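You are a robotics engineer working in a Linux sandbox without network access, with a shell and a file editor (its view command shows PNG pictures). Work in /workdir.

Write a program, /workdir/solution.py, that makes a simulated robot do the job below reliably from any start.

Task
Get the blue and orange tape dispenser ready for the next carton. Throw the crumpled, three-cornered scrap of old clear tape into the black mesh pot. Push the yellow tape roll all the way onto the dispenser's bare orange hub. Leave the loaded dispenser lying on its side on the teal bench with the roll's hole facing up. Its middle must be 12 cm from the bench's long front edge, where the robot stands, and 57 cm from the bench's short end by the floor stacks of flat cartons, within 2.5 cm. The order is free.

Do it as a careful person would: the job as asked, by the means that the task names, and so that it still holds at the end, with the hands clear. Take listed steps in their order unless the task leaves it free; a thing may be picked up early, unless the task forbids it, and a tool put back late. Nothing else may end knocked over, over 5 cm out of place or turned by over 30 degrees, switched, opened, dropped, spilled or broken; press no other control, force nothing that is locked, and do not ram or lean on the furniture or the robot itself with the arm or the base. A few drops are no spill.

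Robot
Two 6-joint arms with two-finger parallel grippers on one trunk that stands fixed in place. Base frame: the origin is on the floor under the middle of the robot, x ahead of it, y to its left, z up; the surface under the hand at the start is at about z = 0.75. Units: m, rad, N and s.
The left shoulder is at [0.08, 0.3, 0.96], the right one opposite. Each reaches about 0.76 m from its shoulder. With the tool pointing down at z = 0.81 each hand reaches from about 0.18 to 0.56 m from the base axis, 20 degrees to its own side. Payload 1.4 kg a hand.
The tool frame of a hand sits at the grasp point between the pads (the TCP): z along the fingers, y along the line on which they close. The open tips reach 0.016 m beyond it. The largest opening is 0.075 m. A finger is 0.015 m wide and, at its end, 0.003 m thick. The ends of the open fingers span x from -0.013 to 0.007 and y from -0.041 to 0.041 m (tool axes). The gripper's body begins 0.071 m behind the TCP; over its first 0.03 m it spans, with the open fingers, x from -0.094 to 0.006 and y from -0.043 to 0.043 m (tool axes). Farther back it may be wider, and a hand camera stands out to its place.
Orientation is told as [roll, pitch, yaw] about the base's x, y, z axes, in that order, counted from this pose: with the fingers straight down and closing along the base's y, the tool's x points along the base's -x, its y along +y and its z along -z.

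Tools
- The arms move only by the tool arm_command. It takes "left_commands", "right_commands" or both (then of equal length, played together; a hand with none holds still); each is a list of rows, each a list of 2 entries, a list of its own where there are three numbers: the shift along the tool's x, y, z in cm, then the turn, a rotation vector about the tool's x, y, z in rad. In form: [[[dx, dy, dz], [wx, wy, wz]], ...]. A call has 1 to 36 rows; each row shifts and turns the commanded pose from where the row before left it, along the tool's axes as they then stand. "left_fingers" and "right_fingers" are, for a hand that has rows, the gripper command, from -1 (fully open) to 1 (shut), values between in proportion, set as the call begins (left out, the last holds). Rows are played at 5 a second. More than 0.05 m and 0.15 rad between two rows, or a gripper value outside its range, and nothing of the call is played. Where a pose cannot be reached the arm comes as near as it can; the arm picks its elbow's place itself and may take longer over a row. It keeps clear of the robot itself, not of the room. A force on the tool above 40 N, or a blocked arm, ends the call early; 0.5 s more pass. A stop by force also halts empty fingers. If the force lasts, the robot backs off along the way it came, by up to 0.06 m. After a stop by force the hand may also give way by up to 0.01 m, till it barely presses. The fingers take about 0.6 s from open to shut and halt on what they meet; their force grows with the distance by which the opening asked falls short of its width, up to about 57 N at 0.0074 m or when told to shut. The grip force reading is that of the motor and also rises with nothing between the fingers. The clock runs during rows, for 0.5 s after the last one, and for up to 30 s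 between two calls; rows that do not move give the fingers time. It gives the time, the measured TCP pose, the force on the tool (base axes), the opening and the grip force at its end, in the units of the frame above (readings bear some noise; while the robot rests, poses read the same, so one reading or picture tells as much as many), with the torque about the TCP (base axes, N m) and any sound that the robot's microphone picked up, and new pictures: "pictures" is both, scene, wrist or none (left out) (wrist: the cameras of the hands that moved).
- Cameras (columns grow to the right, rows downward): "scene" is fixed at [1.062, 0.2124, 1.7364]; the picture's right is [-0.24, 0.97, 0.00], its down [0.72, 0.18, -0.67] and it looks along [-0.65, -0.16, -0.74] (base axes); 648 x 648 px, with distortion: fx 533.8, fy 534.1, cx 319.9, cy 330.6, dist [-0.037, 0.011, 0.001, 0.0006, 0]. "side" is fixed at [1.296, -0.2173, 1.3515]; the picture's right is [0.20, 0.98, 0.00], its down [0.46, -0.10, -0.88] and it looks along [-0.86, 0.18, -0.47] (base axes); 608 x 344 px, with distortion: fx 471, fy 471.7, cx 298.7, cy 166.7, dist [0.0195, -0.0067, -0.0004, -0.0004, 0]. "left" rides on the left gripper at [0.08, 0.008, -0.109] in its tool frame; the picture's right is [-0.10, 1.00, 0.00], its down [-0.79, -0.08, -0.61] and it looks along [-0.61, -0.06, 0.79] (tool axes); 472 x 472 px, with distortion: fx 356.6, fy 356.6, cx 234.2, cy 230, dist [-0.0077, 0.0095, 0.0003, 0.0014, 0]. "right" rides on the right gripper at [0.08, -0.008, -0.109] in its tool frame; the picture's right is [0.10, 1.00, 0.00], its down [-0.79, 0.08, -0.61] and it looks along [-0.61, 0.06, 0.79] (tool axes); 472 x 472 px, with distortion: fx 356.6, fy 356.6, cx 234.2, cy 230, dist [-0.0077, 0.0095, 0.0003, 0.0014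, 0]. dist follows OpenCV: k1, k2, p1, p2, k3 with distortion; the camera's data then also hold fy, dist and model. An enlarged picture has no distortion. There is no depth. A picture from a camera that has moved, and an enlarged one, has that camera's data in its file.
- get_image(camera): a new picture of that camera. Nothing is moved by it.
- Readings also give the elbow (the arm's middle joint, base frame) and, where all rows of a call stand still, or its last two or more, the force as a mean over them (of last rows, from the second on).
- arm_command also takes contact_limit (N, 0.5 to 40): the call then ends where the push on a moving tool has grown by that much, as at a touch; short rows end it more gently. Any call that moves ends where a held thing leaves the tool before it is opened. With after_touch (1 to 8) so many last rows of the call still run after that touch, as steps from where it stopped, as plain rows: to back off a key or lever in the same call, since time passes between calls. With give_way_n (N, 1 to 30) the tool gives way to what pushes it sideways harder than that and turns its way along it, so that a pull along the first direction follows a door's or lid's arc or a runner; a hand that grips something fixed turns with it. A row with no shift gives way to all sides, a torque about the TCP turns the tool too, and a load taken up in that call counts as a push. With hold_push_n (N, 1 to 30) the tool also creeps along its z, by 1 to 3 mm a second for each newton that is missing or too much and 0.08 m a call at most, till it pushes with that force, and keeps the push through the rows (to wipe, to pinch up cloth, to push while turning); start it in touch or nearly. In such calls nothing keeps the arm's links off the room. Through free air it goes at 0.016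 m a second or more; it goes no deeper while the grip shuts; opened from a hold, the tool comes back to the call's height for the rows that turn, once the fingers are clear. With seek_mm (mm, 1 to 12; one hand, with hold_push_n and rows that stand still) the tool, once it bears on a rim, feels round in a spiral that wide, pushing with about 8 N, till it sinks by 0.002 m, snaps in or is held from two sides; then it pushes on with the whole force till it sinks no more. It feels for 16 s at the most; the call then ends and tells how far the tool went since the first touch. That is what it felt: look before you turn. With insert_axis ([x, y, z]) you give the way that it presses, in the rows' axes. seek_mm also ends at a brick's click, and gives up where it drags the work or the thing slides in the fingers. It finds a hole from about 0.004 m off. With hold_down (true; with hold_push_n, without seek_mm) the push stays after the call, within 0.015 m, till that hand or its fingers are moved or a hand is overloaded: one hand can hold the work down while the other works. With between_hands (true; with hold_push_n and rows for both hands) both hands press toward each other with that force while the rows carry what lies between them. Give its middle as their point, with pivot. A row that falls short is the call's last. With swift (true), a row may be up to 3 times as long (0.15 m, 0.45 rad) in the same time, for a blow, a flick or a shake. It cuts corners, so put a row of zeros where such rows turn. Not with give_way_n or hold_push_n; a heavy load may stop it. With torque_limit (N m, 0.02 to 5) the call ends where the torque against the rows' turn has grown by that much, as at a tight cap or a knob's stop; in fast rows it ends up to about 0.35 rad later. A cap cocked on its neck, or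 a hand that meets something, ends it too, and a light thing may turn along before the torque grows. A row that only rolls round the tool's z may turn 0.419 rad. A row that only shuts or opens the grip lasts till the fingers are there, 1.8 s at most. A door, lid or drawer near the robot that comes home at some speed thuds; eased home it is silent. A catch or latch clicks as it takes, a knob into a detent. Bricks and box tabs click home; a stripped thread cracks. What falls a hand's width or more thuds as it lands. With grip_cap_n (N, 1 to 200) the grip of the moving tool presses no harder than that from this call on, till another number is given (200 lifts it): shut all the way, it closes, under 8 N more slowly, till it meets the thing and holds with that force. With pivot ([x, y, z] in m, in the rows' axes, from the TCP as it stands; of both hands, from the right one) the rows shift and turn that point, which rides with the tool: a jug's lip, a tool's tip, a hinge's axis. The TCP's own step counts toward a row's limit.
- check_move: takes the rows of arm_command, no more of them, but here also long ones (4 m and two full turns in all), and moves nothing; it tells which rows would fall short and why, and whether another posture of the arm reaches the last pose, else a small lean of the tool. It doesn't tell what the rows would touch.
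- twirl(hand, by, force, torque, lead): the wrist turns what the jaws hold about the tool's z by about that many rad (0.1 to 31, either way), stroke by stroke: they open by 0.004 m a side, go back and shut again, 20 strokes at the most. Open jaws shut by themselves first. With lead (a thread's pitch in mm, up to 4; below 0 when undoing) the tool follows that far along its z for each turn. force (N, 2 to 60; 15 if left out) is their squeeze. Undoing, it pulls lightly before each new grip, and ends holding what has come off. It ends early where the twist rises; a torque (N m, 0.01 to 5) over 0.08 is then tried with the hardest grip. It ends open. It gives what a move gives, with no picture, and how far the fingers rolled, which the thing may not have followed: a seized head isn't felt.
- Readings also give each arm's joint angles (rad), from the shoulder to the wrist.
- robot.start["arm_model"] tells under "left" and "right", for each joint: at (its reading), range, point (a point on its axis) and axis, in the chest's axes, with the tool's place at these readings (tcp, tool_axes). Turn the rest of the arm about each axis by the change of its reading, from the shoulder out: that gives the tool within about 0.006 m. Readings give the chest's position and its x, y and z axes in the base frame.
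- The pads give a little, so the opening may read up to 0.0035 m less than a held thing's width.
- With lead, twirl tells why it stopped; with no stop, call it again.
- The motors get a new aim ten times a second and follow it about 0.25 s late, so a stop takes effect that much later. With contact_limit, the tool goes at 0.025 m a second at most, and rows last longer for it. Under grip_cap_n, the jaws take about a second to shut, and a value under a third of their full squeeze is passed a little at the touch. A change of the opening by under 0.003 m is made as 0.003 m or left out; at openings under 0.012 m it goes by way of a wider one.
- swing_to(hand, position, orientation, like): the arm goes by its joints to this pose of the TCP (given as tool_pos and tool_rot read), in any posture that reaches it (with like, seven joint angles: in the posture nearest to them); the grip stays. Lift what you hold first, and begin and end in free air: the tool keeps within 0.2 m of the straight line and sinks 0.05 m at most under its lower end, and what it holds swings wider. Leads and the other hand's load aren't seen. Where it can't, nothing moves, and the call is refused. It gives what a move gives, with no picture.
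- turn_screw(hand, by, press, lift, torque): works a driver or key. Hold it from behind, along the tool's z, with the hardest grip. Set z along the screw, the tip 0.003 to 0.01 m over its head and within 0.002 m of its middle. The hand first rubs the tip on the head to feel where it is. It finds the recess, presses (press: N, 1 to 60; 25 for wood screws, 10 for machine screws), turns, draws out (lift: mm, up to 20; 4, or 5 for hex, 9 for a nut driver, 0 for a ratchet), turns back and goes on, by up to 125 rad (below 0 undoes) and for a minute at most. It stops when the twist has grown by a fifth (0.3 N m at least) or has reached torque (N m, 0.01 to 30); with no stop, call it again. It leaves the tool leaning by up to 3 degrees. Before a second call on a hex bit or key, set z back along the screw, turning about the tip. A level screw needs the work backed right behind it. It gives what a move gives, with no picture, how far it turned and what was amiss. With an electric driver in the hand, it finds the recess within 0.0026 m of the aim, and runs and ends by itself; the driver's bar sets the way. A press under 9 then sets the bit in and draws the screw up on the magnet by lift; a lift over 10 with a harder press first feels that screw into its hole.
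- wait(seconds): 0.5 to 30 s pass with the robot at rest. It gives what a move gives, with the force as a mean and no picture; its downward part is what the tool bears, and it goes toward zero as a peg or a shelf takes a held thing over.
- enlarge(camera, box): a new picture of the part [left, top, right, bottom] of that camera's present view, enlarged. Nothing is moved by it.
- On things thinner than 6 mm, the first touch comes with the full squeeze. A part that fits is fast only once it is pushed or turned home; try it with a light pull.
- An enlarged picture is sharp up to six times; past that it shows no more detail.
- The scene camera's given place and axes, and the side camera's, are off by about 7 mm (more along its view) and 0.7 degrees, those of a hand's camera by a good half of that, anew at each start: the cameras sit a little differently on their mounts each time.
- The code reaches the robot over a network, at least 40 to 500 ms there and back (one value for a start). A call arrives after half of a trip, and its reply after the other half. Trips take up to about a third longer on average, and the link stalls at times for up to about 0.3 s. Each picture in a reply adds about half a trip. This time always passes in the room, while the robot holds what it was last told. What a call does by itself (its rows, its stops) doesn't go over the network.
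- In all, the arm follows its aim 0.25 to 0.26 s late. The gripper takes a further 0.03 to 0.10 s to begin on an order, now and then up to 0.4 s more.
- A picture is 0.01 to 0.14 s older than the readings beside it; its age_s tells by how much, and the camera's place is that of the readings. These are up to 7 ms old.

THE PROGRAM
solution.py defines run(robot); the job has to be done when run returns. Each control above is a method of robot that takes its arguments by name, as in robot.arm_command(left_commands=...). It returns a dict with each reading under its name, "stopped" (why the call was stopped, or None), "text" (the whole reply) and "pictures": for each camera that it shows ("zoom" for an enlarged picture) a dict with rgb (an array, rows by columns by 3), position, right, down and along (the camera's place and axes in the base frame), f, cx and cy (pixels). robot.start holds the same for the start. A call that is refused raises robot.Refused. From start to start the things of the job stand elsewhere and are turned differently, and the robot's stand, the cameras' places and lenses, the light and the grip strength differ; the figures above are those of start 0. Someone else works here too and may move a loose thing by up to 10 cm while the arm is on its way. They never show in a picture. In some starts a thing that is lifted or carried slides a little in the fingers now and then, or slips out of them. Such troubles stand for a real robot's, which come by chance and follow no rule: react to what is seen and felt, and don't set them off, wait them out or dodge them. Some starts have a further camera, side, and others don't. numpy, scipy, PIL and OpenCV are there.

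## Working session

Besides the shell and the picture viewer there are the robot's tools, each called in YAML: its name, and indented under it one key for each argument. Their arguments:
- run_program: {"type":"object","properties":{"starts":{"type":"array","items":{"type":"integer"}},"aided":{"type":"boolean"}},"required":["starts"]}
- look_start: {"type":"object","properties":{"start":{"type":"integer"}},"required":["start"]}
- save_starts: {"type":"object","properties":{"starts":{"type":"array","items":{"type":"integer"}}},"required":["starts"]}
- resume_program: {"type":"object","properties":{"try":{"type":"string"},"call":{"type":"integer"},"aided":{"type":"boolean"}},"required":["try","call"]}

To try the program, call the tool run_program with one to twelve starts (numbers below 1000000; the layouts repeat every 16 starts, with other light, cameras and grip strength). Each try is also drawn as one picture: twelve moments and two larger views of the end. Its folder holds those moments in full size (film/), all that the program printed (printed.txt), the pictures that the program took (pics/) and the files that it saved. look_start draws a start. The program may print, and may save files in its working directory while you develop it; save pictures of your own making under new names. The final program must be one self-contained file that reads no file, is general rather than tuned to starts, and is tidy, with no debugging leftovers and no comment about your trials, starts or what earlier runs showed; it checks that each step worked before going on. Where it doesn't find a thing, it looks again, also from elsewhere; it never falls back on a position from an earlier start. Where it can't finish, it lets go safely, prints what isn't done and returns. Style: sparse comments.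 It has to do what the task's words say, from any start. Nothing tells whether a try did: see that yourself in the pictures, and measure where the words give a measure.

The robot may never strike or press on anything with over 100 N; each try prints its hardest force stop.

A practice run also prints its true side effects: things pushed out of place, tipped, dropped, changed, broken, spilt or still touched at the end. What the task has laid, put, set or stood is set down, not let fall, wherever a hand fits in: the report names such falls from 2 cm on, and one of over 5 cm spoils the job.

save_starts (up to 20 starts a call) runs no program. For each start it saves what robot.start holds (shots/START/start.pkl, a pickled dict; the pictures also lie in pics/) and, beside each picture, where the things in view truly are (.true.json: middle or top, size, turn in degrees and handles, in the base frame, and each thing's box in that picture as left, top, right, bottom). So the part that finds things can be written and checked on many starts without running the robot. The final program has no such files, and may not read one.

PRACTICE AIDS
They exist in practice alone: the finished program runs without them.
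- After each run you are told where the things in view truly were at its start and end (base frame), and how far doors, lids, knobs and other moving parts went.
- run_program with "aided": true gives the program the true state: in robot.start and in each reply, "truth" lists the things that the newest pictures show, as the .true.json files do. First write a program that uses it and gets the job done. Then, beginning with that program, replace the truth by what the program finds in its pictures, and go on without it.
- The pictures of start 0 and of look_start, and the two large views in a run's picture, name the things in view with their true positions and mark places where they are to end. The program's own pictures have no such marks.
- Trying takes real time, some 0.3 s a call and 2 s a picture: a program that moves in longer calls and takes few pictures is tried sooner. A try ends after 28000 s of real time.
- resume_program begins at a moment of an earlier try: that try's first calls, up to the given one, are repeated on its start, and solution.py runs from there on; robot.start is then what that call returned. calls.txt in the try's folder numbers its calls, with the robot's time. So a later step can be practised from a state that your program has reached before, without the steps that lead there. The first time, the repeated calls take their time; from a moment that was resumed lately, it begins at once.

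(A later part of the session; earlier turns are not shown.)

```bash
cd /workdir && sed -n 1,330p dev/p3.py
```

```text
# The job

class Scene:
    """Where things lie; of each the clearest sighting is kept."""

    def __init__(self):
        self.roll = self.hub = self.yaw = self.pot = self.scrap = None
        self.loaded, self.merits = False, {}

    def offer(self, thing, merit, **found):
        if merit > self.merits.get(thing, 0):
            self.merits[thing] = merit
            vars(self).update(found)

    @property
    def middle(self):
        return self.hub + turn(self.yaw * UP) @ MIDDLE

    @property
    def roll_astray(self):
        return self.roll and not self.loaded and (slant(self.roll.n) > 5 or self.roll.c[2] > ROLL_TOP + 0.015)

    def marks(self):
        """The rings that lie level, each with the middle of its top."""
        marks = {}
        if self.roll and not self.roll_astray:
            marks[ROLL] = self.roll.c if self.loaded else at_height(self.roll.c, ROLL_TOP)
        if self.hub is not None and not self.loaded and not self.roll_astray:
            marks[HUB] = self.hub
        return marks

    def posts(self, but=''):
        """The things as upright cylinders."""
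        posts = []
        if self.pot is not None and 'pot' not in but:
            posts.append((*self.pot[:2], 0.04, POT_TOP))
        if self.roll and not self.loaded and 'roll' not in but:
            posts.append((*self.roll.c[:2], 0.05, self.roll.c[2]))
        if self.hub is not None and 'dispenser' not in but:
            posts += dispenser_posts(self.hub, self.yaw)
        if self.scrap and 'scrap' not in but:
            posts.append((*self.scrap[0][:2], 0.04, BENCH + 0.011))
        return posts


class Job:
    def __init__(self, robot):
        self.robot = robot
        self.arms = self.left, self.right = Arm(robot, 'left'), Arm(robot, 'right')
        self.scene, self.eyes = Scene(), []
        self.corner = self.goal = None
        self.empty_pot, self.false_scraps = {}, []
        self.binned = self.scrap_lost = self.seated = False
        self.rest = None    # where the thing in hand is to be put down if a step fails

    # Looking

    def park(self):
        for arm in sorted(self.arms, key=lambda arm: abs(arm.p[1])):
            arm.park()

    def level_eyes(self):
        """Sets the fixed cameras level and to scale by a ring on the bench, and brings them to agree on its place."""
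        self.eyes = [Eye(self.robot, name) for name in ('scene', 'side') if name in self.robot.start['pictures']]
        if ONLY: self.eyes = [e for e in self.eyes if e.name in ONLY]  #DBG
        for model, z in ((ROLL, ROLL_TOP), (HUB, HUB_TOP)):
            marks = {}
            for eye in self.eyes:
                _, c = ring_place(eye.whole, model, np.array([0.43, 0, z]), 0.4, [1])
                ring = Ring(eye.zoom(c - 0.02 * UP, (0.06, 0.06, 0.03)), model, c)
                print('  level', eye.name, ring.c, np.degrees(ring.n[:2]), round(ring.seen, 2))  #DBG
                if ring.seen > 0.6 and slant(ring.n) < 3:
                    tilt = swing(ring.n, UP)
                    marks[eye] = tilt, eye.whole.pos + tilt @ (ring.c - eye.whole.pos)
            if marks:
                agreed = at_height(np.mean([c for _, c in marks.values()], 0), z)
                for eye, (tilt, c) in marks.items():
                    eye.adjust(tilt, agreed - c)
                self.eyes = list(marks)
                return

    def find_goal(self):
        views = sorted((eye.whole for eye in self.eyes), key=lambda view: -view.steepness(np.array([0.3, -0.2, BENCH])))
        edges = [bench_edges(view) for view in views]
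        front = next((front for front, _ in edges if front is not None), None)
        end = next((end for _, end in edges if end is not None), None)
        print('  edges', [[None if e is None else (len(e), e.mean(0)) for e in pair] for pair in edges])  #DBG
        if NO_END: end = None  #DBG
        if front is None:
            front = self.look_for_edge(0, [(x, -0.1) for x in (0.25, 0.33, 0.18)], -np.pi / 2)
        if end is None:
            end = self.look_for_edge(1, [(front[:, 0].mean() + 0.14, y) for y in (-0.55, -0.47, -0.63)], 0)
        slope = np.polyfit(front[:, 1], front[:, 0], 1)[0] if len(front) > 150 else 0
        inward, along = unit([1, -slope, 0]), unit([slope, 1, 0])
        self.corner = (front @ inward).mean() * inward + (end @ along).mean() * along + BENCH * UP
        self.goal = self.corner + FROM_FRONT * inward + (FROM_END - END_MARGIN) * along
        print('  goal', self.goal, 'corner', self.corner, 'slope', np.degrees(slope))  #DBG

    def look_for_edge(self, which, places, yaw):
        """Finds an edge of the bench with the right hand's camera, then measures it from close above."""
        arm, R = self.right, tool_axes(yaw)
        for x, y in places:
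            arm.travel(np.array([x, y, TRAVEL]), R, look=True)
            edge = bench_edges(arm.view())[which]
            if edge is not None:
                p = np.array([x, y, BENCH + 0.06])
                p[which] = edge[:, which].mean()
                if which == 1:
                    arm.move((p, R), look=True)
                    closer = bench_edges(arm.view())[which]
                    print('  wrist edge', edge.mean(0), None if closer is None else closer.mean(0))  #DBG
                    edge = edge if closer is None else closer
                return edge
        raise Retry("the bench's edges were not found")

    def scrap_may_lie(self, P):
        d = P - self.corner
        ok = (d[..., 0] > 0) & (d[..., 0] < BENCH_DEPTH - 0.02) & (d[..., 1] > 0.16)
        for place in self.false_scraps:
            ok &= np.linalg.norm((P - place) * FLAT, axis=-1) > 0.02
        return ok

    def take_in(self, view, around, half, eye=None):
        """Adds to the scene what a view shows."""
        scene = self.scene
        trust = view.steepness(around) * (1 if eye else 0.3)
        roll = find_ring(view, ROLL, at_height(around, ROLL_TOP), half, (1, 1.05, 1.1))
        hubs = []
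        if roll:
            scene.offer('roll', trust * roll.seen, roll=roll)
            if slant(roll.n) < 8 and roll.c[2] < HUB_TOP + 0.04:
                hubs.append((at_height(roll.c, HUB_TOP), roll.seen, True))
        hub = find_ring(view, HUB, at_height(around, HUB_TOP), half, [1])
        if hub and slant(hub.n) < 10 and not (roll and norm((hub.c - roll.c) * FLAT) < 0.02):
            hubs.append((view.onto(hub.c, HUB_TOP), hub.seen, False))
        for c, seen, loaded in hubs:
            score, yaw = dispenser_yaw(view, c)
            print('     yaw', round(score, 2), round(np.degrees(yaw)), loaded)  #DBG
            if score > 0.3:
                scene.offer('dispenser', trust * seen, hub=c, yaw=yaw, loaded=loaded)
        score, pot = find_pot(view, around, half)
        print('     pot', round(score, 2), pot)  #DBG
        if score > 0.3:
            scene.offer('pot', trust * score, pot=pot)
            if eye and not self.binned:
                pale = pot_paleness(view, pot)
                gain = pale - ndi.grey_dilation(self.empty_pot.setdefault(eye.name, pale), (5, 5))
                print('     in pot', (gain > 0.12).sum())  #DBG
                self.binned = (gain > 0.12).sum() > 50
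        if not self.binned:
            score, c, a = find_scrap(view, around, half, 0.002, self.scrap_may_lie)
            print('     scrap', round(score, 2), c, round(np.degrees(a)))  #DBG
            if score > 0.68:
                scene.offer('scrap', score - 0.6 + 0.1 * trust, scrap=(c, a))

    def complete(self):
        scene = self.scene
        scrap_known = self.binned or scene.pot is not None and (scene.scrap or self.scrap_lost)
        return scrap_known and scene.roll and (scene.hub is not None or scene.roll_astray)

    def survey(self):
        """Looks the bench over with the hands out of the way, and with their cameras too if a thing is not found."""
        self.park()
        last, self.scene = self.scene, Scene()
        around, half = self.corner + [BENCH_DEPTH / 2, 0.5, 0], (0.2, 0.42)
        print('survey', self.left.reply['time'], self.right.reply['time'])  #DBG
        for eye in self.eyes:
            self.take_in(eye.zoom(around + 0.03 * UP, (*half, 0.04)), around, half, eye=eye)
        for arm, along in ((self.right, 0.3), (self.right, 0.5), (self.left, 0.55), (self.left, 0.75)):
            for inward in (0.11, 0.25):
                if self.complete():
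                    break
                (self.left if arm is self.right else self.right).park()
                around = self.corner + [inward, along, 0]
                R = tool_axes(0.6 * bearing(around - arm.base), 0.2)
                arm.travel(*arm.over(around - 0.22 * R[:, 2] - 0.03 * R[:, 0], R), look=True)
                self.take_in(arm.view(), around, 0.22)
        if self.binned:
            self.scene.scrap = None
        self.scrap_lost = not self.binned and not self.scene.scrap
        self.seated &= self.scene.loaded
        if self.scene.pot is None:
            self.scene.pot = last.pot
        self.park()
        s = self.scene; print('  scene: roll', s.roll and s.roll.c, 'hub', s.hub, s.yaw and round(np.degrees(s.yaw)), 'loaded', s.loaded, 'pot', s.pot, 'scrap', s.scrap, 'binned', self.binned, 'off', s.hub is not None and (1000 * (s.middle - self.goal)[:2]).round(1))  #DBG

    def calibrate(self):
        """Has each hand look at the roll and the hub from several sides, to learn how its joints misread."""
        for _ in range(3):
            marks = self.scene.marks()
            sightings = {arm: self.tour(arm, marks) for arm in self.arms}
            self.survey()
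            now = self.scene.marks()
            if all(model in now and norm(now[model] - place) < 0.006 for model, place in marks.items()):
                break
        for arm in self.arms:
            arm.calibrate(sightings[arm])

    @staticmethod
    def tour(arm, marks):
        sightings = []
        for (model, place), (aside, lean) in product(marks.items(), ((0.6, 0.7), (0, 0.1), (-0.6, 0.5))):
            for more, far in product((0, 0.15, 0.3), (0.26, 0.32)):
                R = tool_axes(bearing(place - arm.base) + aside, lean + more)
                p = place - far * tool_axes(bearing(place - arm.base) + aside, lean + more + 0.2)[:, 2] - R @ CAMERA
                if p[2] > TRAVEL - 0.01 and arm.solve(p, R, margin=0.1) is not None:
                    arm.travel(p, R, look=True)
                    ring = find_ring(arm.view(), model, place, 0.12, np.arange(0.88, 1.13, 0.04))
                    if ring and ring.seen > 0.6:
                        sightings.append((arm.q - arm.offset, (ring.c - arm.p) @ arm.R, ring.n @ arm.R, place))
                    break
        arm.park()
        return sightings

    @staticmethod
    def sight(arm, model, c):
        """A ring that ought to be near c, as the hand's camera sees it."""
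        ring = find_ring(arm.view(), model, c, 0.09)
        if not ring or norm(ring.c - c) > 0.022:
            raise Retry('a thing is no longer where it was seen')
        print('     sighted off', (1000 * (ring.c - c)).round(1))  #DBG
        return ring

    def posts(self, but=''):
        pole = self.corner + [0.33, 0.035, 0]
        return self.scene.posts(but) + [(*pole[:2], 0.035, 2.0)]

    # Taking and letting go

    def let_go(self):
        """Puts down what is in hand and draws the fingers out."""
        for arm in self.arms:
            if arm.holding and arm.opening > 0.003 and self.rest:
                try:
                    self.rest()
                except Retry as trouble:
                    print('while putting down:', trouble)
            arm.load = (0.0, np.zeros(3))
            if arm.holding:
                arm.grip(min(0.075, max(0.03, arm.opening + 0.016)))
        self.rest = None

    @staticmethod
    def check_hold(arm, thing):
        if arm.opening < 0.003:
            raise Retry(f'the {thing} is not in the hand')

    @staticmethod
    def pinch_poses(pinch, c, n, R, side):
        """The poses for the first look, the second look and the pinch; `side` is +1 if the tool's y points outward."""
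        p = c + side * pinch.radius * R[:, 1] - pinch.depth * n - TIP * (R[:, 2] @ n) * n + 0.005 * np.cross(n, R[:, 1])
        return [(p - back * R[:, 2], R) for back in (0.1, 0.04, 0)]

    def pinch(self, arm, pinch, ring_c, ring_n, R, side):
        """Takes a ring by its wall; gives the ring as it lay."""
        arm.travel(*self.pinch_poses(pinch, ring_c, ring_n, R, side)[0], opening=pinch.opening, look=True)
        ring = self.sight(arm, pinch.model, ring_c)
        arm.move(self.pinch_poses(pinch, ring.c, ring.n, R, side)[1], speed=0.12, look=True)
        last, ring = ring, self.sight(arm, pinch.model, ring.c)
        if norm(ring.c - last.c) > 0.012:
            raise Retry('a thing has been moved')
        p, _ = self.pinch_poses(pinch, ring.c, ring.n, R, side)[2]
        arm.move((p, R), speed=0.06)
        if norm(arm.p - p) > 0.009:
            raise Retry('the fingers met something')
        arm.grip(0, grip_cap_n=200, pictures='wrist')
        self.check_hold(arm, 'ring')
        arm.load = (pinch.weight, arm.R.T @ (ring.c - arm.p))
        return ring

    def in_hand(self, arm, model, held):
        """The ring in the fingers, given its middle and axis in the tool's axes as last seen, which are brought up to date."""
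        self.check_hold(arm, 'ring')
        view, c, n = arm.view(), arm.p + arm.R @ held[0], arm.R @ held[1]
        ring = Ring(view, model, c, n, slack=0.008)
        if ring.seen < 0.5:
            tries = [Ring(view, model, c - drop * UP, unit(n + tilt * d), slack=0.008)
                     for drop, tilt in ((0.006, 0.15), (0.014, 0.3)) for d in circle(0, UP, 1, 0, np.arange(4) * np.pi / 2)]
            ring = max([ring, *tries], key=lambda ring: ring.seen)
        print('     held', ring.c, np.degrees(ring.n[:2]).round(1), round(ring.seen, 2), 'in tool', (1000 * arm.R.T @ (ring.c - arm.p)).round(1))  #DBG
        if ring.seen < 0.35:
            raise Retry('the ring in the hand cannot be made out')
        held[:] = arm.R.T @ (ring.c - arm.p), arm.R.T @ ring.n
        return ring

    # The scrap

    @staticmethod
    def scrap_poses(c, a, R):
        """The poses for two looks and for the grip, which is toward the point, where the scrap's flanks are steep."""
        p = at_height(c + 0.012 * heading(a), BENCH + 0.012 * abs(R[2, 1]) + 0.006 * abs(R[2, 0])) - TIP * R[:, 2]
        return [(p - back * R[:, 2], R) for back in (0.11, 0.028, 0)]

    @staticmethod
    def pot_poses(pot, side, yaw, lean, pour, offset):
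        """The poses for a look at the pot, for tipping the scrap over it, and for letting go."""
        look, R = tool_axes(yaw, lean), tool_axes(yaw, pour)
        p = pot - (R @ offset) * FLAT
        return [(pot - look @ [0.02, 0.04 * side, 0.095], look), (p + 0.08 * UP, R), (p + 0.024 * UP, R)]

    def way_to_pot(self, arm, pot, lean, wide_first):
        """How to hold the scrap on end over the pot, after a grip with that lean."""
        posts, straight = self.posts('pot scrap') + [(*pot[:2], 0.04, POT_TOP)], bearing(pot - arm.base)
        offset = [0, 0, TIP] + tool_axes(0, lean).T @ [-0.02 if wide_first else 0.004, 0, 0.005]
        return cheapest([
            (abs(aside) + tip + 3 * less, lambda *way: arm.strain(self.pot_poses(pot, *way), 0.034, posts),
             (arm.outward, straight + aside, tip, min(lean + 1, 1.2) - less, offset))
            for aside, tip, less in product((0, 0.4, -0.4, 0.8, -0.8, 1.2, -1.2), (0, 0.25, 0.5, 0.7), (0, 0.2))], 'the pot')

    def way_to_scrap(self):
        (c, a), posts = self.scene.scrap, self.posts('scrap')

        @cache
        def can_pour(arm, lean, wide_first):
            try:
                return bool(self.way_to_pot(arm, self.scene.pot, lean, wide_first))
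            except NoWay:
                return False

        def further(arm, R, lean, wide_first):
            cost = arm.strain(self.scrap_poses(c, a, R), SCRAP_OPENING, posts)
            return cost if cost < np.inf and can_pour(arm, lean, wide_first) else np.inf

        # A lean that lifts the fingers' edge on the scrap's wide side spoils the grip.
        return cheapest([
            (2 * (arm is self.left) + (2 if (lean > 0) == wide_first else 6) * abs(lean) + 2 * abs(skew) + 30 * cant ** 2, further,
             (arm, tool_axes(a + skew + np.pi * (not wide_first), lean) @ turn([cant, 0, 0]), lean, wide_first))
            for arm, wide_first, lean, skew, cant
```

```bash
cd /workdir && sed -n 331,800p dev/p3.py; cat build.sh; cat dev/dbg.py
```

```text
            in product(self.arms, (False, True), (0, 0.1, -0.1, 0.2, -0.2, 0.4, -0.4, 0.6), (0, 0.2, -0.2, 0.4, -0.4),
                       (0, 0.1, -0.1, 0.2, -0.2))], 'the scrap')

    def sight_scrap(self, arm, c, a):
        score, seen, turned = find_scrap(arm.view(), c, 0.1, 0.001, lambda P: np.linalg.norm(P - c, axis=-1) < 0.03)
        print('     scrap', round(score, 2), (1000 * (seen - c)).round(1), round(np.degrees(wrap(turned - a))))  #DBG
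        if score < 0.6:
            self.false_scraps.append(c)
        if score < 0.6 or norm(seen - c) > 0.022 or abs(wrap(turned - a)) > 0.4:
            raise Retry('the scrap does not lie as it was seen')
        return seen, turned

    def bin_scrap(self):
        (c, a), pot = self.scene.scrap, self.scene.pot
        arm, R, lean, wide_first = self.way_to_scrap()
        way = self.way_to_pot(arm, pot, lean, wide_first)
        arm.travel(*self.scrap_poses(c, a, R)[0], opening=SCRAP_OPENING, look=True)
        c, turned = self.sight_scrap(arm, c, a)
        R, a = turn(wrap(turned - a) * UP) @ R, turned
        arm.move(self.scrap_poses(c, a, R)[1], speed=0.1, look=True)
        c, _ = self.sight_scrap(arm, c, a)
        p, _ = self.scrap_poses(c, a, R)[2]
        arm.move((p + 0.012 * UP, R), (p - 0.003 * UP, R), speed=0.035)
        if arm.p[2] > p[2] + 0.009:
            raise Retry('the fingers met something')
        arm.push(-10 * UP)
        arm.grip(0, rows=8, grip_cap_n=15)
        self.check_hold(arm, 'scrap')
        self.rest = lambda: arm.travel(p + 0.004 * UP, R, speed=0.1)
        arm.move((p - 0.04 * R[:, 2], R), speed=0.06)

        arm.travel(*self.pot_poses(pot, *way)[0], look=True)
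        self.check_hold(arm, 'scrap')
        score, seen = find_pot(arm.view(), pot, 0.17)
        print('     pot', round(score, 2), (1000 * (seen - pot)).round(1))  #DBG
        if score < 0.3:
            raise Retry('the pot is not where it was seen')
        if norm(seen - pot) > 0.02:
            way = self.way_to_pot(arm, seen, lean, wide_first)
        _, tipped, release = self.pot_poses(seen, *way)
        arm.move(tipped)
        self.check_hold(arm, 'scrap')
        arm.move(release, speed=0.07, look=True)
        arm.grip(arm.opening + 0.018, rows=5)
        arm.move(tipped, speed=0.1)

    # The dispenser

    def carry_ways(self):
        """Ways over the bench for the dispenser, as (cost, hub's places, turn at the end)."""
        scene, posts, ways = self.scene, self.posts('dispenser'), []
        detours = [np.zeros(3)] + [r * heading(a) for r in (0.04, 0.08, 0.13) for a in np.arange(8) * np.pi / 4]
        for spin, detour in product((0, 0.4, -0.4, 0.9, -0.9), detours):
            end = at_height(self.goal - turn((scene.yaw + spin) * UP) @ MIDDLE, HUB_TOP)
            via = (scene.hub + end) / 2 + detour
            line = np.vstack([np.linspace(scene.hub, via, 9)[1:], np.linspace(via, end, 9)[1:]])
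            free = min(gap(dispenser_posts(c, scene.yaw + spin * (k + 1) / 16), posts) for k, c in enumerate(line))
            if free > 0.004 and 0.04 < via[0] - self.corner[0] < BENCH_DEPTH - 0.04:
                ways.append((2 * abs(spin) + 10 * norm(detour) + 100 * max(0, 0.018 - free), (via, end), spin))
        return sorted(ways, key=lambda way: way[0])[:3]

    def place_dispenser(self):
        scene, posts = self.scene, self.posts('dispenser')
        pinch, top = (ON_BOTH, scene.roll.c) if scene.loaded else (ON_HUB, scene.hub)

        def carry_poses(p, R, places, spin, hub):
            return [(c + turn(s * spin * UP) @ (p - hub), turn(s * spin * UP) @ R) for c, s in zip(places, (0.5, 1))]

        def further(arm, R, side, places, spin):
            poses = self.pinch_poses(pinch, top, UP, R, side)
            return arm.strain(poses + carry_poses(*poses[2], places, spin, scene.hub), pinch.opening, posts)

        arm, R, side, places, spin = cheapest([
            (cost + 0.5 * (arm is self.right) + 1.5 * lean + 0.4 * abs(aside - 0.5) + 0.3 * abs(aside), further,
             (arm, tool_axes(scene.yaw + BARE_SIDE + aside - side * np.pi / 2, lean), side, places, spin))
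            for (cost, places, spin), arm, side, aside, lean
            in product(self.carry_ways(), self.arms, (1, -1), np.arange(-0.75, 0.8, 0.25), (0, 0.15, 0.3, 0.45, 0.6))], "the dispenser's place")

        lay = self.pinch(arm, pinch, top, UP, R, side)
        floor, shift = arm.p[2], (lay.c - top) * FLAT
        held = [arm.R.T @ (lay.c - arm.p), arm.R.T @ UP]
        gripped = self.in_hand(arm, pinch.model, held)

        def set_down():
            arm.load = (0.0, np.zeros(3))
            arm.move((at_height(arm.p, floor), arm.R), speed=0.03)

        self.rest = set_down
        arm.move((arm.p + 0.014 * UP, R), speed=0.04, look=True)
        ring = self.in_hand(arm, pinch.model, held)
        hub = at_height(ring.c, HUB_TOP)
        poses = carry_poses(at_height(arm.p, floor + 0.014), R, [c + shift for c in places], spin, hub)
        arm.move(*poses, speed=0.07, look=True)
        ring = self.in_hand(arm, pinch.model, held)
        arm.load = (0.0, np.zeros(3))
        down = at_height(places[1] + shift, gripped.c[2] - 0.001) - ring.c
        arm.move((at_height(arm.p + down, max(arm.p[2] + down[2], floor - 0.002)), poses[1][1]), speed=0.03)
        arm.grip(pinch.opening)
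        arm.move((arm.p + 0.04 * UP, arm.R), speed=0.08)

    # The roll

    @staticmethod
    def roll_pose(held, R, bottom, n):
        """The hand's pose, near the axes R, that puts the middle of the roll's underside there, with the axis n."""
        R = swing(R @ held[1], n) @ R
        return bottom + ROLL_HEIGHT * n - R @ held[0], R

    def load_roll(self):
        scene, posts = self.scene, self.posts('roll')
        roll, bare = scene.roll, scene.yaw + BARE_SIDE

        def further(arm, R, side, R_hub):
            high = self.pinch_poses(ON_ROLL, scene.hub + 0.08 * UP, UP, R_hub, side)[2:]
            low = self.pinch_poses(ON_ROLL, scene.hub + 0.015 * UP, UP, R_hub, side)[2:]
            return max(arm.strain(self.pinch_poses(ON_ROLL, roll.c, UP, R, side), ON_ROLL.opening, posts),
                       arm.strain(high + low, ON_ROLL.opening, self.posts('roll dispenser')))

        arm, R, side, R_hub = cheapest([
            (0.5 * (arm is self.right) + 2.5 * lean + 0.5 * abs(aside - 0.25) + 0.7 * abs(spin), further,
             (arm, tool_axes(bare + aside + spin - side * np.pi / 2, lean), side, tool_axes(bare + aside - side * np.pi / 2, lean)))
            for arm, side, aside, spin, lean
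            in product(self.arms, (1, -1), np.arange(-0.75, 0.8, 0.25), (0, 0.5, -0.5, 1, -1, 1.6, -1.6), (0, 0.15, 0.3, 0.45))], 'the roll')

        arm.travel(*self.pinch_poses(ON_ROLL, scene.hub + 0.07 * UP, UP, R_hub, side)[2], opening=ON_ROLL.opening, look=True)
        hub = self.sight(arm, HUB, scene.hub).c
        lay = self.pinch(arm, ON_ROLL, roll.c, UP, R, side)
        held = [arm.R.T @ (lay.c - arm.p), arm.R.T @ UP]
        home = self.in_hand(arm, ROLL, held).c - ROLL_HEIGHT * UP
        hover = hub[2] + 0.024

        def put_back():
            here = arm.p + arm.R @ (held[0] - ROLL_HEIGHT * held[1])
            if norm((here - home) * FLAT) > 0.02:
                arm.move(self.roll_pose(held, arm.R, at_height(here, hover), UP), self.roll_pose(held, R, at_height(home, hover), UP), speed=0.1)
            arm.move(self.roll_pose(held, R, home, UP), speed=0.05)

        self.rest = put_back
        arm.move((arm.p + (hover - home[2]) * UP, R), speed=0.08, look=True)
        self.in_hand(arm, ROLL, held)
        for _ in range(3):
            hub = self.aim_roll(arm, held, R_hub, hub, hover)
            if self.thread_roll(arm, held, R_hub, hub, heading(bare + 0.15)):
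                break
            arm.move((at_height(arm.p, arm.p[2] + 0.03), arm.R), speed=0.05)
        else:
            raise Retry('the roll did not go onto the hub')
        arm.load = (0.0, np.zeros(3))
        arm.move(self.roll_pose(held, R_hub, hub - 0.034 * UP, UP), speed=0.035)
        arm.grip(0.032)
        arm.move((arm.p + 0.04 * UP, arm.R), speed=0.08)
        scene.hub, scene.loaded = hub, True
        self.press_roll(arm)

    def aim_roll(self, arm, held, R, hub, hover):
        """Holds the roll over the hub and looks at the hub's rim through it."""
        arm.move(self.roll_pose(held, R, at_height(hub, hover), UP), speed=0.1, look=True)
        roll, view = self.in_hand(arm, ROLL, held), arm.view()
        rim = Ring(view, HUB_IN_BORE, hub, slack=0.007, free=2, hidden=roll.hides)
        print('     through the bore', (1000 * (rim.c - hub)).round(1), round(rim.seen, 2))  #DBG
        if rim.seen < 0.1 or norm(rim.c - hub) > 0.012:
            raise Retry('the hub is not under the roll')
        return rim.c

    def thread_roll(self, arm, held, R, hub, out):
        """Hooks the tilted roll over the hub from its bare side, slides it home and rights it."""
        def pose(height, aside, tilt):
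            return self.roll_pose(held, R, hub + height * UP + aside * out, unit(UP + np.tan(np.radians(tilt)) * out))

        arm.move(pose(0.012, 0.006, 10), speed=0.06, look=True)
        self.in_hand(arm, ROLL, held)
        arm.move(pose(0.001, 0.006, 10), pose(0.001, -0.006, 10), pose(-0.005, -0.005, 3), pose(-0.016, -0.001, 0), speed=0.025, look=True)
        roll = self.in_hand(arm, ROLL, held)
        bottom = roll.c - ROLL_HEIGHT * roll.n
        print('     roll bottom', (1000 * (bottom - hub)).round(1), round(slant(roll.n), 1))  #DBG
        return bottom[2] < hub[2] - 0.009 and slant(roll.n) < 6

    def press_roll(self, near=None):
        """Pushes the roll home with two fingertips, and looks how deep the hub's rim lies in it."""
        scene, posts = self.scene, self.posts('dispenser')
        top = scene.hub + SEATED * UP

        def poses(c, R, out):
            tips = c + 0.022 * out - R @ [0.003, 0, TIP]
            return [(c - R @ [0.025, 0, 0.085], R), (tips + 0.012 * UP, R), (tips - 0.003 * UP, R)]

        arm, R, out = cheapest([
            (3 * (arm is not (near or self.left)) + 2 * lean + abs(aside), lambda arm, R, out: arm.strain(poses(top, R, out), 0.073, posts),
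             (arm, tool_axes(scene.yaw + BARE_SIDE + aside + flip, lean), heading(scene.yaw + BARE_SIDE + aside)))
            for arm, flip, aside, lean in product(self.arms, (0, np.pi), np.arange(-1.5, 1.6, 0.3), (0, 0.2, 0.4))], 'the roll on its hub')
        if near and arm is not near:
            near.park()
        arm.travel(*poses(top, R, out)[0], opening=0.073, look=True)
        roll = self.sight(arm, ROLL, top)
        for force in (14, 24, 30):
            look, over, touch = poses(roll.c, R, out)
            arm.move(over, speed=0.1)
            arm.move(touch, speed=0.03)
            arm.push(-force * UP)
            arm.push(0 * UP)
            arm.move(over, look, speed=0.1, look=True)
            roll = self.sight(arm, ROLL, roll.c)
            rim = Ring(arm.view(), HUB_IN_BORE, roll.c - 0.013 * roll.n, roll.n, free=3, hidden=roll.hides)
            print('     seat', round(1000 * (roll.c - rim.c) @ roll.n, 1), round(rim.seen, 2), round(slant(roll.n), 1))  #DBG
            self.seated = rim.seen > 0.2 and (roll.c - rim.c) @ roll.n < SEATED + 0.0035
            if self.seated:
                return
        raise Retry('the roll is not fully home')

    # The whole

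    def undone(self, within=0.025):
        """What is left to do, each with the step that can do it as things lie, or None."""
        scene, left = self.scene, []
        if not self.binned:
            left.append(('the scrap is not seen in the pot', scene.scrap and scene.pot is not None and self.bin_scrap))
        if scene.hub is None or norm((scene.middle - self.goal) * FLAT) > within:
            left.append(('the dispenser is not on its place', scene.hub is not None and not scene.roll_astray and self.place_dispenser))
        if not self.seated:
            ready = scene.roll and scene.hub is not None and not scene.roll_astray
            left.append(('the roll is not home on the hub', self.press_roll if scene.loaded else ready and self.load_roll))
        return left

    def work(self):
        self.park()
        self.level_eyes()
        self.find_goal()
        self.survey()
        self.calibrate()
        tries = Counter()
        while True:
            for what, step in self.undone(within=0.014 if self.scene.loaded else 0.01):
                if not step or tries[what] >= 6:
                    continue
                print('STEP', step.__name__)  #DBG
                try:
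                    step()
                except NoWay as trouble:
                    print(trouble)
                    continue
                except Retry as trouble:
                    print(trouble)
                tries[what] += 1
                self.let_go()
                self.survey()
                break
            else:
                return


def run(robot):
    LOG.append(robot.start)  #DBG
    job = Job(robot)
    for action in (job.work, job.let_go, job.park):
        try:
            action()
        except (Retry, robot.Refused) as trouble:
            print(trouble)
        except Exception:  #DBG
            traceback.print_exc()  #DBG
    left = [what for what, _ in job.undone()]
    print('Not done: ' + '; '.join(left) if left else 'Done.')
    pickle.dump([{k: v for k, v in r.items() if k != 'pictures'} for r in LOG], open('log.pkl', 'wb'))  #DBG
ONLY, NO_END = None, False  #DBG
#!/bin/bash
cd /workdir
if [ "$1" = final ]; then cat dev/p1.py dev/p2.py dev/p3.py | grep -v '#DBG$' > solution.py; else cat dev/p1.py dev/p2.py dev/p3.py > solution.py; [ -n "$1" ] && echo "$1" >> solution.py; fi
python -m py_compile solution.py && wc solution.py
def truth(r=None):
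    T={}
    for x in ([r] if r else LOG):
        for t in x.get('truth') or []:
            if 'centre' in t or 'mat' in t['name']: T[t['name']]=t
    return T
def zoom(robot,cam,pt,half=.09):
    v=View(robot.start['pictures'][cam]); u,w=v.pixel(np.array(pt)); h=half/v.grain(np.array(pt))
    u=np.clip(u,h,v.w-h); w=np.clip(w,h,v.h-h)
    r=robot.enlarge(camera=cam,box=[int(u-h),int(w-h),int(u+h),int(w+h)]); LOG.append(r); return r
def dump(): pickle.dump(LOG,open('log.pkl','wb'))
def draw(v,rings,s=2):
    im=cv2.resize(v.rgb,None,fx=s,fy=s,interpolation=cv2.INTER_CUBIC)
    for model,g in rings:
        for r,h,*_ in model:
            for p in v.pixel(circle(g.c,g.n,r,h,np.arange(90)*2*np.pi/90)): cv2.circle(im,tuple(np.clip((p+.5)*s-.5,-9999,9999).round().astype(int).tolist()),1,(255,255,255),-1)
        for e in getattr(g,'edges',[]):
            for p,w in zip(e[3],e[5]):
                if w>.3: cv2.circle(im,tuple(((p+.5)*s-.5).round().astype(int).tolist()),1,(255,0,255),-1)
    return im
def load(f):
    import json
    f=f[:-4] if f.endswith('.png') else f
    p=json.load(open(f+'.json')); p['rgb']=cv2.imread(f+'.png')[...,::-1].copy(); return View(p)
def true_start(i):
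    import json,glob
    T={}
    for f in glob.glob(f'shots/{i}/pics/*.true.json'):
        for t in json.load(open(f))['things']:
            if 'centre' in t or 'mat' in t['name']: T[t['name']]=t
    return T
def sheet(name,ims,cols,size=None):
    if size: ims=[cv2.resize(np.uint8(i),size,interpolation=cv2.INTER_AREA) for i in ims]
    ims=list(ims)
    while len(ims)%cols: ims.append(np.zeros_like(ims[0]))
    cv2.imwrite(name,np.vstack([np.hstack(ims[i:i+cols]) for i in range(0,len(ims),cols)])[...,::-1])
```

```bash
cd /workdir && cat mm.py; python mm.py v/a.png 3 472 runs/014_start100/pics/038_right.png runs/014_start101/pics/039_right.png runs/014_start102/pics/040_right.png runs/014_start107/pics/039_right.png runs/014_start101/pics/042_right.png runs/014_start102/pics/043_right.png; ls runs/014_start100/pics | head -80
```

```text
import sys,cv2,numpy as np
# mm.py out cols size files...
out,cols,sz=sys.argv[1],int(sys.argv[2]),int(sys.argv[3]); ims=[]
for f in sys.argv[4:]:
    im=cv2.imread(f); s=sz/max(im.shape[:2]); im=cv2.resize(im,None,fx=s,fy=s,interpolation=cv2.INTER_AREA if s<1 else cv2.INTER_CUBIC)
    c=np.zeros((sz,sz,3),np.uint8); c[:im.shape[0],:im.shape[1]]=im[:sz,:sz]
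    p=f.split('/'); lab=(p[1] if p[0]=='runs' else '')+' '+p[-1][:-4]
    cv2.putText(c,lab,(4,14),0,0.45,(0,255,255),1); ims.append(c)
while len(ims)%cols: ims.append(np.zeros_like(ims[0]))
cv2.imwrite(out,np.vstack([np.hstack(ims[i:i+cols]) for i in range(0,len(ims),cols)]))
000_left.json
000_left.png
000_right.json
000_right.png
000_scene.json
000_scene.png
000_side.json
000_side.png
003_scene.json
003_scene.png
004_side.json
004_side.png
005_zoom.json
005_zoom.png
006_zoom.json
006_zoom.png
007_zoom.json
007_zoom.png
008_zoom.json
008_zoom.png
009_left.json
009_left.png
011_left.json
011_left.png
012_left.json
012_left.png
013_left.json
013_left.png
015_left.json
015_left.png
016_left.json
016_left.png
019_right.json
019_right.png
020_right.json
020_right.png
022_right.json
022_right.png
023_right.json
023_right.png
024_right.json
024_right.png
027_zoom.json
027_zoom.png
028_zoom.json
028_zoom.png
029_right.json
029_right.png
031_right.json
031_right.png
038_right.json
038_right.png
044_zoom.json
044_zoom.png
045_zoom.json
045_zoom.png
046_right.json
046_right.png
048_right.json
048_right.png
055_right.json
055_right.png
061_zoom.json
061_zoom.png
062_zoom.json
062_zoom.png
063_right.json
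063_right.png
065_right.json
065_right.png
071_right.json
071_right.png
077_zoom.json
077_zoom.png
078_zoom.json
078_zoom.png
079_right.json
079_right.png
080_right.json
080_right.png
```

View /workdir/v/a.png

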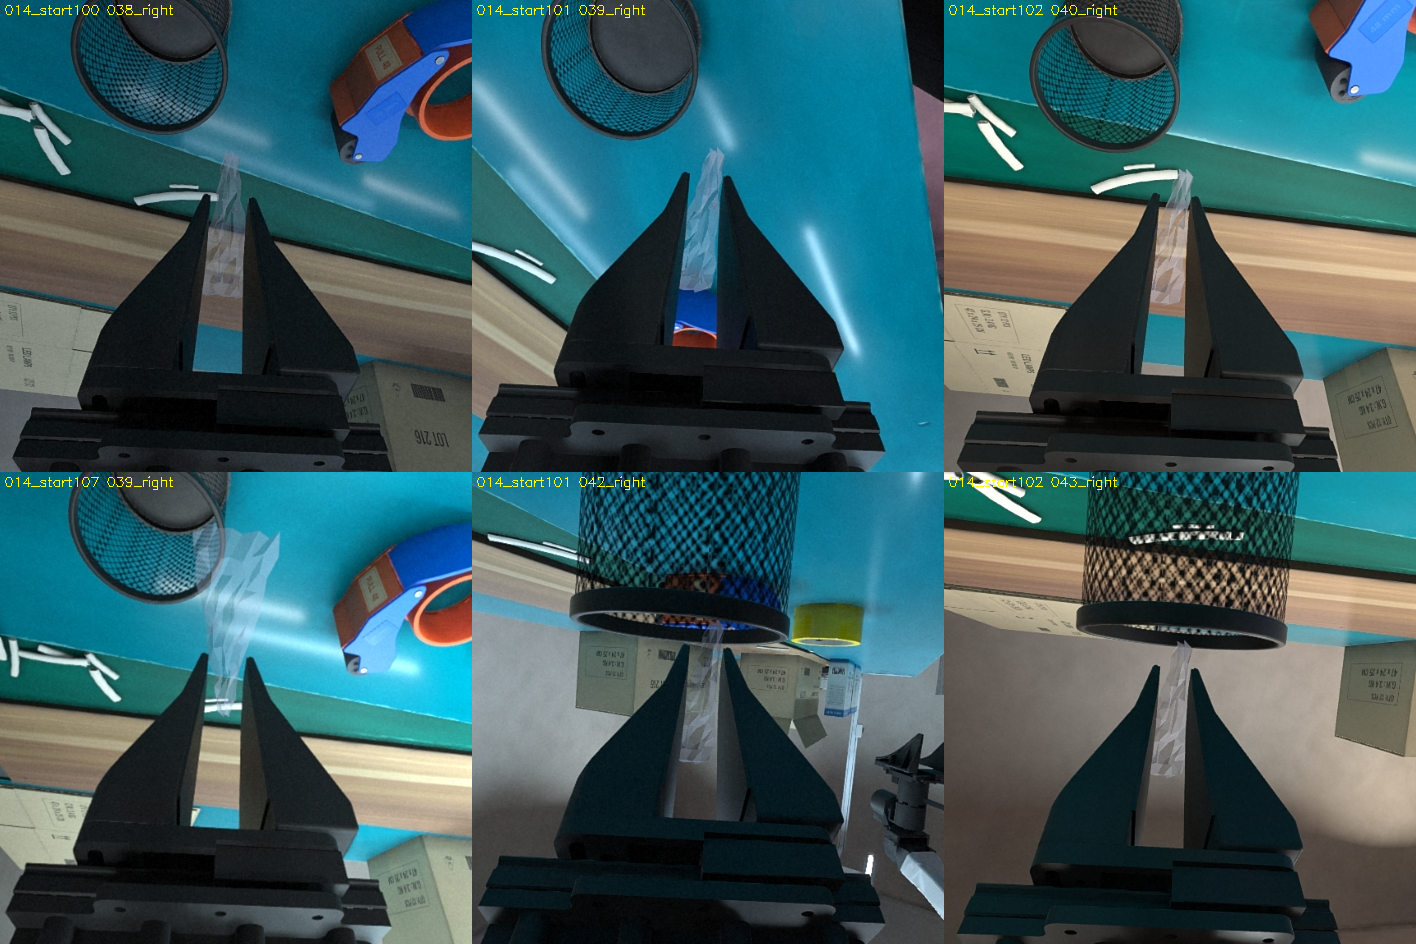

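```bash
cd /workdir && grep -n "STEP load_roll" runs/014_start101/dbg.txt | head; awk '/STEP load_roll/{f=1} f' runs/014_start101/dbg.txt | cut -c1-190; cat runs/014_start101/printed.txt | tail -30; ls runs/014_start101
```

```text
126:STEP load_roll
155:STEP load_roll
200:STEP load_roll
STEP load_roll
  plan the roll 0.13 ['left', 1.0] [-16, -16] [(0, np.float64(0.0)), (0, np.float64(0.0))]
   move left 106.9 [0.3097 0.1382 0.8588] miss [-0.7 -0.8 -1. ] [ 0.   0.2 -0.4] f [1.0, 0.3, 2.9] op 0.0403
     ring hub 107 [0.3025 0.0926 0.7935] [ 0.33 -0.08] 0.89
     sighted off [-1.  -3.2 -0.3]
   move left 109.7 [0.4067 0.2505 0.8931] miss [0.5 1.3 0.3] [ 0.2 -0.1 -0.2] f [0.0, -0.1, 2.8] op 0.0403
     ring roll 158 [0.3981 0.2038 0.7999] [ 0.24 -0.15] 0.96
     sighted off [-1.2 -2.1  3.1]
   move left 111.3 [0.403  0.2467 0.8358] miss [-2.  -0.4 -0.1] [-0.1  0.  -0. ] f [-0.4, 0.1, 0.9] op 0.0403
     ring roll 133 [0.398  0.2026 0.8004] [0.11 0.01] 0.88
     sighted off [-0.1 -1.2  0.5]
   move left 113.1 [0.4041 0.2462 0.7971] miss [-0.8  0.4  0.7] [-0.1  0.2 -0. ] f [-0.4, 0.0, 1.4] op 0.0403
   grip left 115.0 0 -> 0.0134 49.8 [0.404  0.2459 0.7958] 
     held [0.4012 0.2023 0.8016] [0.5 0.6] 0.55 in tool [ -9.1 -42.7  -5.7]
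the left hand was stopped: stopped in row 5 (left hand): the held thing left the tool; the commanded pose is now the measured one
   grip left 118.9 0.03 -> 0.0299 0.1 [0.4031 0.2465 0.8608] 
   move left 122.2 [0.2191 0.4906 0.9587] miss [-1.   0.6 -1.3] [0.  0.4 0. ] f [-1.8, -3.1, -2.0] op 0.0299
survey 122.2 77.2
     ring roll 102 [0.3943 0.2129 0.7968] [-0.07 -0.04] 1.0
     ring hub 120 [0.2979 0.0928 0.7864] [0.58 0.11] 1.0
     yaw 0.0 0 True
     yaw 0.65 120 False
     pot 0.79 [ 0.3676 -0.2333  0.848 ]
     ring roll 101 [0.3934 0.2134 0.7971] [0.1  0.05] 1.0
     ring hub 83 [0.2957 0.0925 0.7888] [ 0.39 -0.  ] 0.64
     yaw 0.01 54 True
     yaw 0.33 140 False
     pot 0.68 [ 0.3776 -0.2333  0.848 ]
  scene: roll [0.3943 0.2129 0.7968] hub [0.3035 0.0958 0.7938] 120 loaded False pot [ 0.3676 -0.2333  0.848 ] scrap None binned True off [-1.9  2.8]
STEP load_roll
  plan the roll 0.08 ['left', 1.0] [-14, -14] [(0, np.float64(0.0)), (0, np.float64(0.0))]
   move left 127.0 [0.3072 0.1382 0.8586] miss [-1.8 -1.1 -1.2] [-0.2  0.4 -0.3] f [0.6, -0.1, 2.6] op 0.0399
     ring hub 103 [0.3026 0.092  0.7937] [ 0.29 -0.11] 0.88
     sighted off [-0.9 -3.8 -0.1]
   move left 129.8 [0.4016 0.2562 0.8908] miss [ 1.8 -0.1 -2.1] [ 0.4  0.1 -0. ] f [0.4, -0.4, 1.4] op 0.0399
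     ring roll 148 [0.3927 0.2111 0.7995] [ 0.28 -0.24] 0.96
     sighted off [-1.6 -1.8  2.6]
   move left 131.4 [0.3977 0.2552 0.8328] miss [-0.5  0.6 -2.7] [ 0.2  0.  -0. ] f [-0.7, -0.1, 2.5] op 0.0399
     ring roll 120 [0.3929 0.2096 0.7999] [ 0.15 -0.05] 0.86
     sighted off [ 0.1 -1.5  0.4]
   move left 133.2 [0.398  0.2537 0.7937] miss [-0.3  0.6 -2.3] [ 0.2  0.2 -0.1] f [-2.2, 1.2, 2.5] op 0.0399
   grip left 135.1 0 -> 0.0138 49.6 [0.3975 0.2526 0.794 ] 
     held [0.3961 0.2095 0.8016] [0.6 0.4] 0.55 in tool [ -9.  -42.2  -7.8]
   move left 137.1 [0.396  0.2532 0.8555] miss [-1.4  0.6 -2.5] [0.2 0.6 0.1] f [2.9, -0.3, -4.9] op 0.0138
     held [0.3948 0.21   0.863 ] [0.9 0.4] 0.55 in tool [ -8.9 -42.3  -7.7]
   move left 139.7 [0.3032 0.1362 0.8554] miss [-0.8  0.8 -3.1] [ 0.1  0.4 -0.2] f [3.4, -1.3, -2.0] op 0.0138
     held [0.3017 0.0928 0.8627] [ 0.4 -0. ] 0.55 in tool [ -8.9 -42.4  -7.8]
     through the bore [ 0.4 -0.8  0. ] 0.15
   move left 141.4 [0.3071 0.1473 0.8353] miss [-1.4  0.9 -3.2] [0.5 0.2 0.1] f [-0.4, -0.5, -0.7] op 0.0138
     held [0.3063 0.1062 0.8496] [3.6 8.9] 0.57 in tool [ -8.6 -41.8  -8.2]
   move left 145.4 [0.3021 0.1328 0.8328] miss [-2.2 -0.3 14.8] [-1.5  0.9 -0.3] f [-0.3, 2.6, 12.0] op 0.0134
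     held [0.3001 0.0905 0.8434] [4.1 3.5] 0.56 in tool [ -8.2 -41.7 -10. ]
     roll bottom [-6.3 -3.7  2. ] 5.3
   move left 147.3 [0.3003 0.1337 0.8591] miss [-1.8  0.9 -3.6] [ 0.3  0.3 -0. ] f [0.5, 0.6, -4.1] op 0.0133
   move left 148.1 [0.3053 0.1346 0.8553] miss [-0.1  0.4 -2.4] [ 0.1  0.2 -0.1] f [7.2, -3.5, -1.1] op 0.0133
     held [0.3033 0.091  0.8624] [ 0.7 -1.6] 0.5 in tool [ -8.8 -42.3  -9.2]
     through the bore [-5.5 -9.3  0. ] 0.09
the hub is not under the roll
   move left 151.0 [0.3973 0.2548 0.8548] miss [-0.9  1.9 -2.7] [0.3 0.3 0.1] f [-7.9, 1.0, -1.1] op 0.0133
   move left 153.2 [0.3968 0.2527 0.7932] miss [-1.4 -0.2 -0.2] [0.3 0.3 0.1] f [-1.6, 1.6, 2.7] op 0.0133
   grip left 154.8 0.03 -> 0.0303 0.1 [0.3968 0.252  0.7915] 
   move left 158.1 [0.2201 0.4898 0.9578] miss [ 0.  -0.2 -2.2] [0.3 0.2 0.1] f [-2.8, -3.0, -1.7] op 0.0303
survey 158.1 77.2
     ring roll 100 [0.3956 0.2133 0.7968] [-0.08  0.01] 1.0
     ring hub 123 [0.2909 0.0865 0.7868] [ 0.38 -0.04] 1.0
     yaw 0.0 0 True
     yaw 0.64 128 False
     pot 0.78 [ 0.3676 -0.2333  0.848 ]
     ring roll 102 [0.3945 0.2138 0.7969] [0.12 0.05] 1.0
     ring hub 81 [0.2803 0.0853 0.7851] [0.68 0.36] 0.68
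     yaw 0.0 0 True
     yaw 0.31 126 False
     pot 0.65 [ 0.3776 -0.2333  0.848 ]
  scene: roll [0.3956 0.2133 0.7968] hub [0.2963 0.0895 0.7938] 128 loaded False pot [ 0.3676 -0.2333  0.848 ] scrap None binned True off [-5.9 -1.7]
STEP load_roll
  plan the roll 0.07 ['left', 1.0] [-6, -6] [(0, np.float64(0.0)), (0, np.float64(0.0))]
   move left 162.9 [0.2937 0.1318 0.8565] miss [-1.9 -1.4 -3.3] [-0.2  0.1 -0.1] f [0.6, 0.3, 2.6] op 0.0401
     ring hub 109 [0.2955 0.0859 0.7934] [ 0.39 -0.02] 0.88
     sighted off [-0.8 -3.6 -0.4]
   move left 165.8 [0.3952 0.2579 0.8894] miss [ 0.2  0.8 -3.3] [ 0.4  0.2 -0.2] f [-0.2, -0.3, 1.8] op 0.0401
     ring roll 147 [0.3943 0.2116 0.7993] [ 0.25 -0.22] 0.96
     sighted off [-1.3 -1.6  2.5]
   move left 167.4 [0.3932 0.255  0.8325] miss [-0.5 -0.4 -2.9] [0.1 0.1 0. ] f [3.8, -1.1, 1.2] op 0.0401
     ring roll 120 [0.3936 0.2095 0.7996] [ 0.13 -0.01] 0.86
     sighted off [-0.7 -2.1  0.3]
   move left 169.2 [0.3918 0.2536 0.7926] miss [-1.1  0.3 -3.1] [ 0.1  0.1 -0.2] f [1.0, 0.4, 2.2] op 0.0401
   grip left 170.8 0 -> 0.0139 50.3 [0.3898 0.2533 0.7909] 
     held [0.3954 0.2102 0.8014] [0.4 0.5] 0.53 in tool [ -9.8 -42.3 -10.6]
   move left 172.7 [0.3867 0.2546 0.8508] miss [-3.2  1.3 -4. ] [ 0.5  0.5 -0.1] f [0.7, 0.0, -3.4] op 0.0139
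     held [0.3924 0.2115 0.8609] [0.3 0.1] 0.55 in tool [-10.  -42.3 -10.5]
   move left 175.3 [0.2889 0.1299 0.851 ] miss [-0.8  0.9 -4.3] [-0.1  0.2 -0.3] f [4.0, -1.5, -2.0] op 0.0139
     held [0.2943 0.0868 0.8609] [0.1 0. ] 0.51 in tool [ -9.8 -42.3 -10.4]
     through the bore [ 0.5 -4.5  0. ] 0.1
   move left 177.1 [0.292  0.1381 0.8315] miss [-0.8  1.8 -4.2] [ 0.5  0.1 -0.1] f [1.5, -1.0, 0.6] op 0.0139
     held [0.2979 0.0972 0.8483] [2.3 9.2] 0.55 in tool [ -9.7 -42.2 -10.6]
   move left 181.2 [0.2896 0.1246 0.8124] miss [-0.7  1.1 -2.8] [0.1 0.2 0. ] f [-4.1, 3.7, -0.1] op 0.0138
     held [0.2953 0.0812 0.8224] [1.4 0.2] 0.54 in tool [ -9.8 -42.5 -10.5]
     roll bottom [ -1.9  -0.4 -19. ] 1.4
   move left 182.9 [0.29   0.1246 0.8108] miss [-0.7 -0.2 13.4] [-0.3  0.8  0.2] f [2.4, 0.4, 14.4] op 0.0138
   grip left 184.9 0.032 -> 0.0316 0.1 [0.29   0.1251 0.8119] 
   move left 186.3 [0.2881 0.126  0.849 ] miss [-2.   0.9 -2.9] [0.4 0.2 0.1] f [0.2, 1.8, -2.7] op 0.0316
  plan the roll on its hub 0.17 ['left', [0.342, 0.94, 0.0]] [-110] [(0, np.float64(0.0))]
   move left 190.8 [0.287  0.0575 0.8857] miss [-0.4 -0.4 -3.7] [0.1 0.3 0.2] f [-0.2, 0.6, 1.5] op 0.0729
     ring roll 106 [0.2948 0.0815 0.8068] [0.29 0.15] 0.89
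     sighted off [-1.2  0.1  2.5]
   move left 192.6 [0.3011 0.1009 0.8323] miss [-0.2  1.6 -2.5] [0.3 0.1 0.2] f [-0.3, -0.2, 2.2] op 0.0729
   move left 194.1 [0.3001 0.1005 0.8238] miss [-1.2  1.2  4. ] [ 0.8  0.3 -0.3] f [1.2, -2.0, 8.8] op 0.0729
   push left 195.9 [0.2997 0.1014 0.8226] f [-1.3, 1.9, 13.6]
   push left 197.7 [0.3006 0.1016 0.8242] f [-0.8, -0.4, 2.4]
   move left 199.5 [0.2857 0.0604 0.8884] miss [-0.6  2.4 -3.5] [ 0.5  0.6 -0.1] f [-4.1, 6.2, -1.4] op 0.0729
     ring roll 120 [0.2948 0.082  0.807 ] [ 0.54 -0.16] 0.86
     sighted off [-0.1  0.6  0.2]
     seat 12.3 0.59 0.6
   move left 204.9 [0.2189 0.4906 0.9581] miss [-1.2  0.6 -1.9] [0.2 0.6 0. ] f [-1.4, -1.6, -0.8] op 0.0729
survey 204.9 77.2
     ring roll 113 [0.2934 0.0839 0.8061] [0.19 0.01] 1.0
     ring hub 46 [0.296  0.0855 0.795 ] [2.33 1.44] 0.47
     yaw 0.62 126 True
     pot 0.78 [ 0.3676 -0.2333  0.848 ]
     ring roll 76 [0.2956 0.0818 0.8048] [0.05 0.41] 1.0
     yaw 0.19 134 True
     pot 0.65 [ 0.3776 -0.2333  0.848 ]
  scene: roll [0.2934 0.0839 0.8061] hub [0.2934 0.0839 0.7938] 126 loaded True pot [ 0.3676 -0.2333  0.848 ] scrap None binned True off [-9.6 -7.8]
Done.
STEP bin_scrap
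STEP place_dispenser
STEP load_roll
the left hand was stopped: stopped in row 5 (left hand): the held thing left the tool; the commanded pose is now the measured one
STEP load_roll
the hub is not under the roll
STEP load_roll
Done.
calls.txt
dbg.txt
film
film.png
log.pkl
pics
printed.txt
solution.py
```

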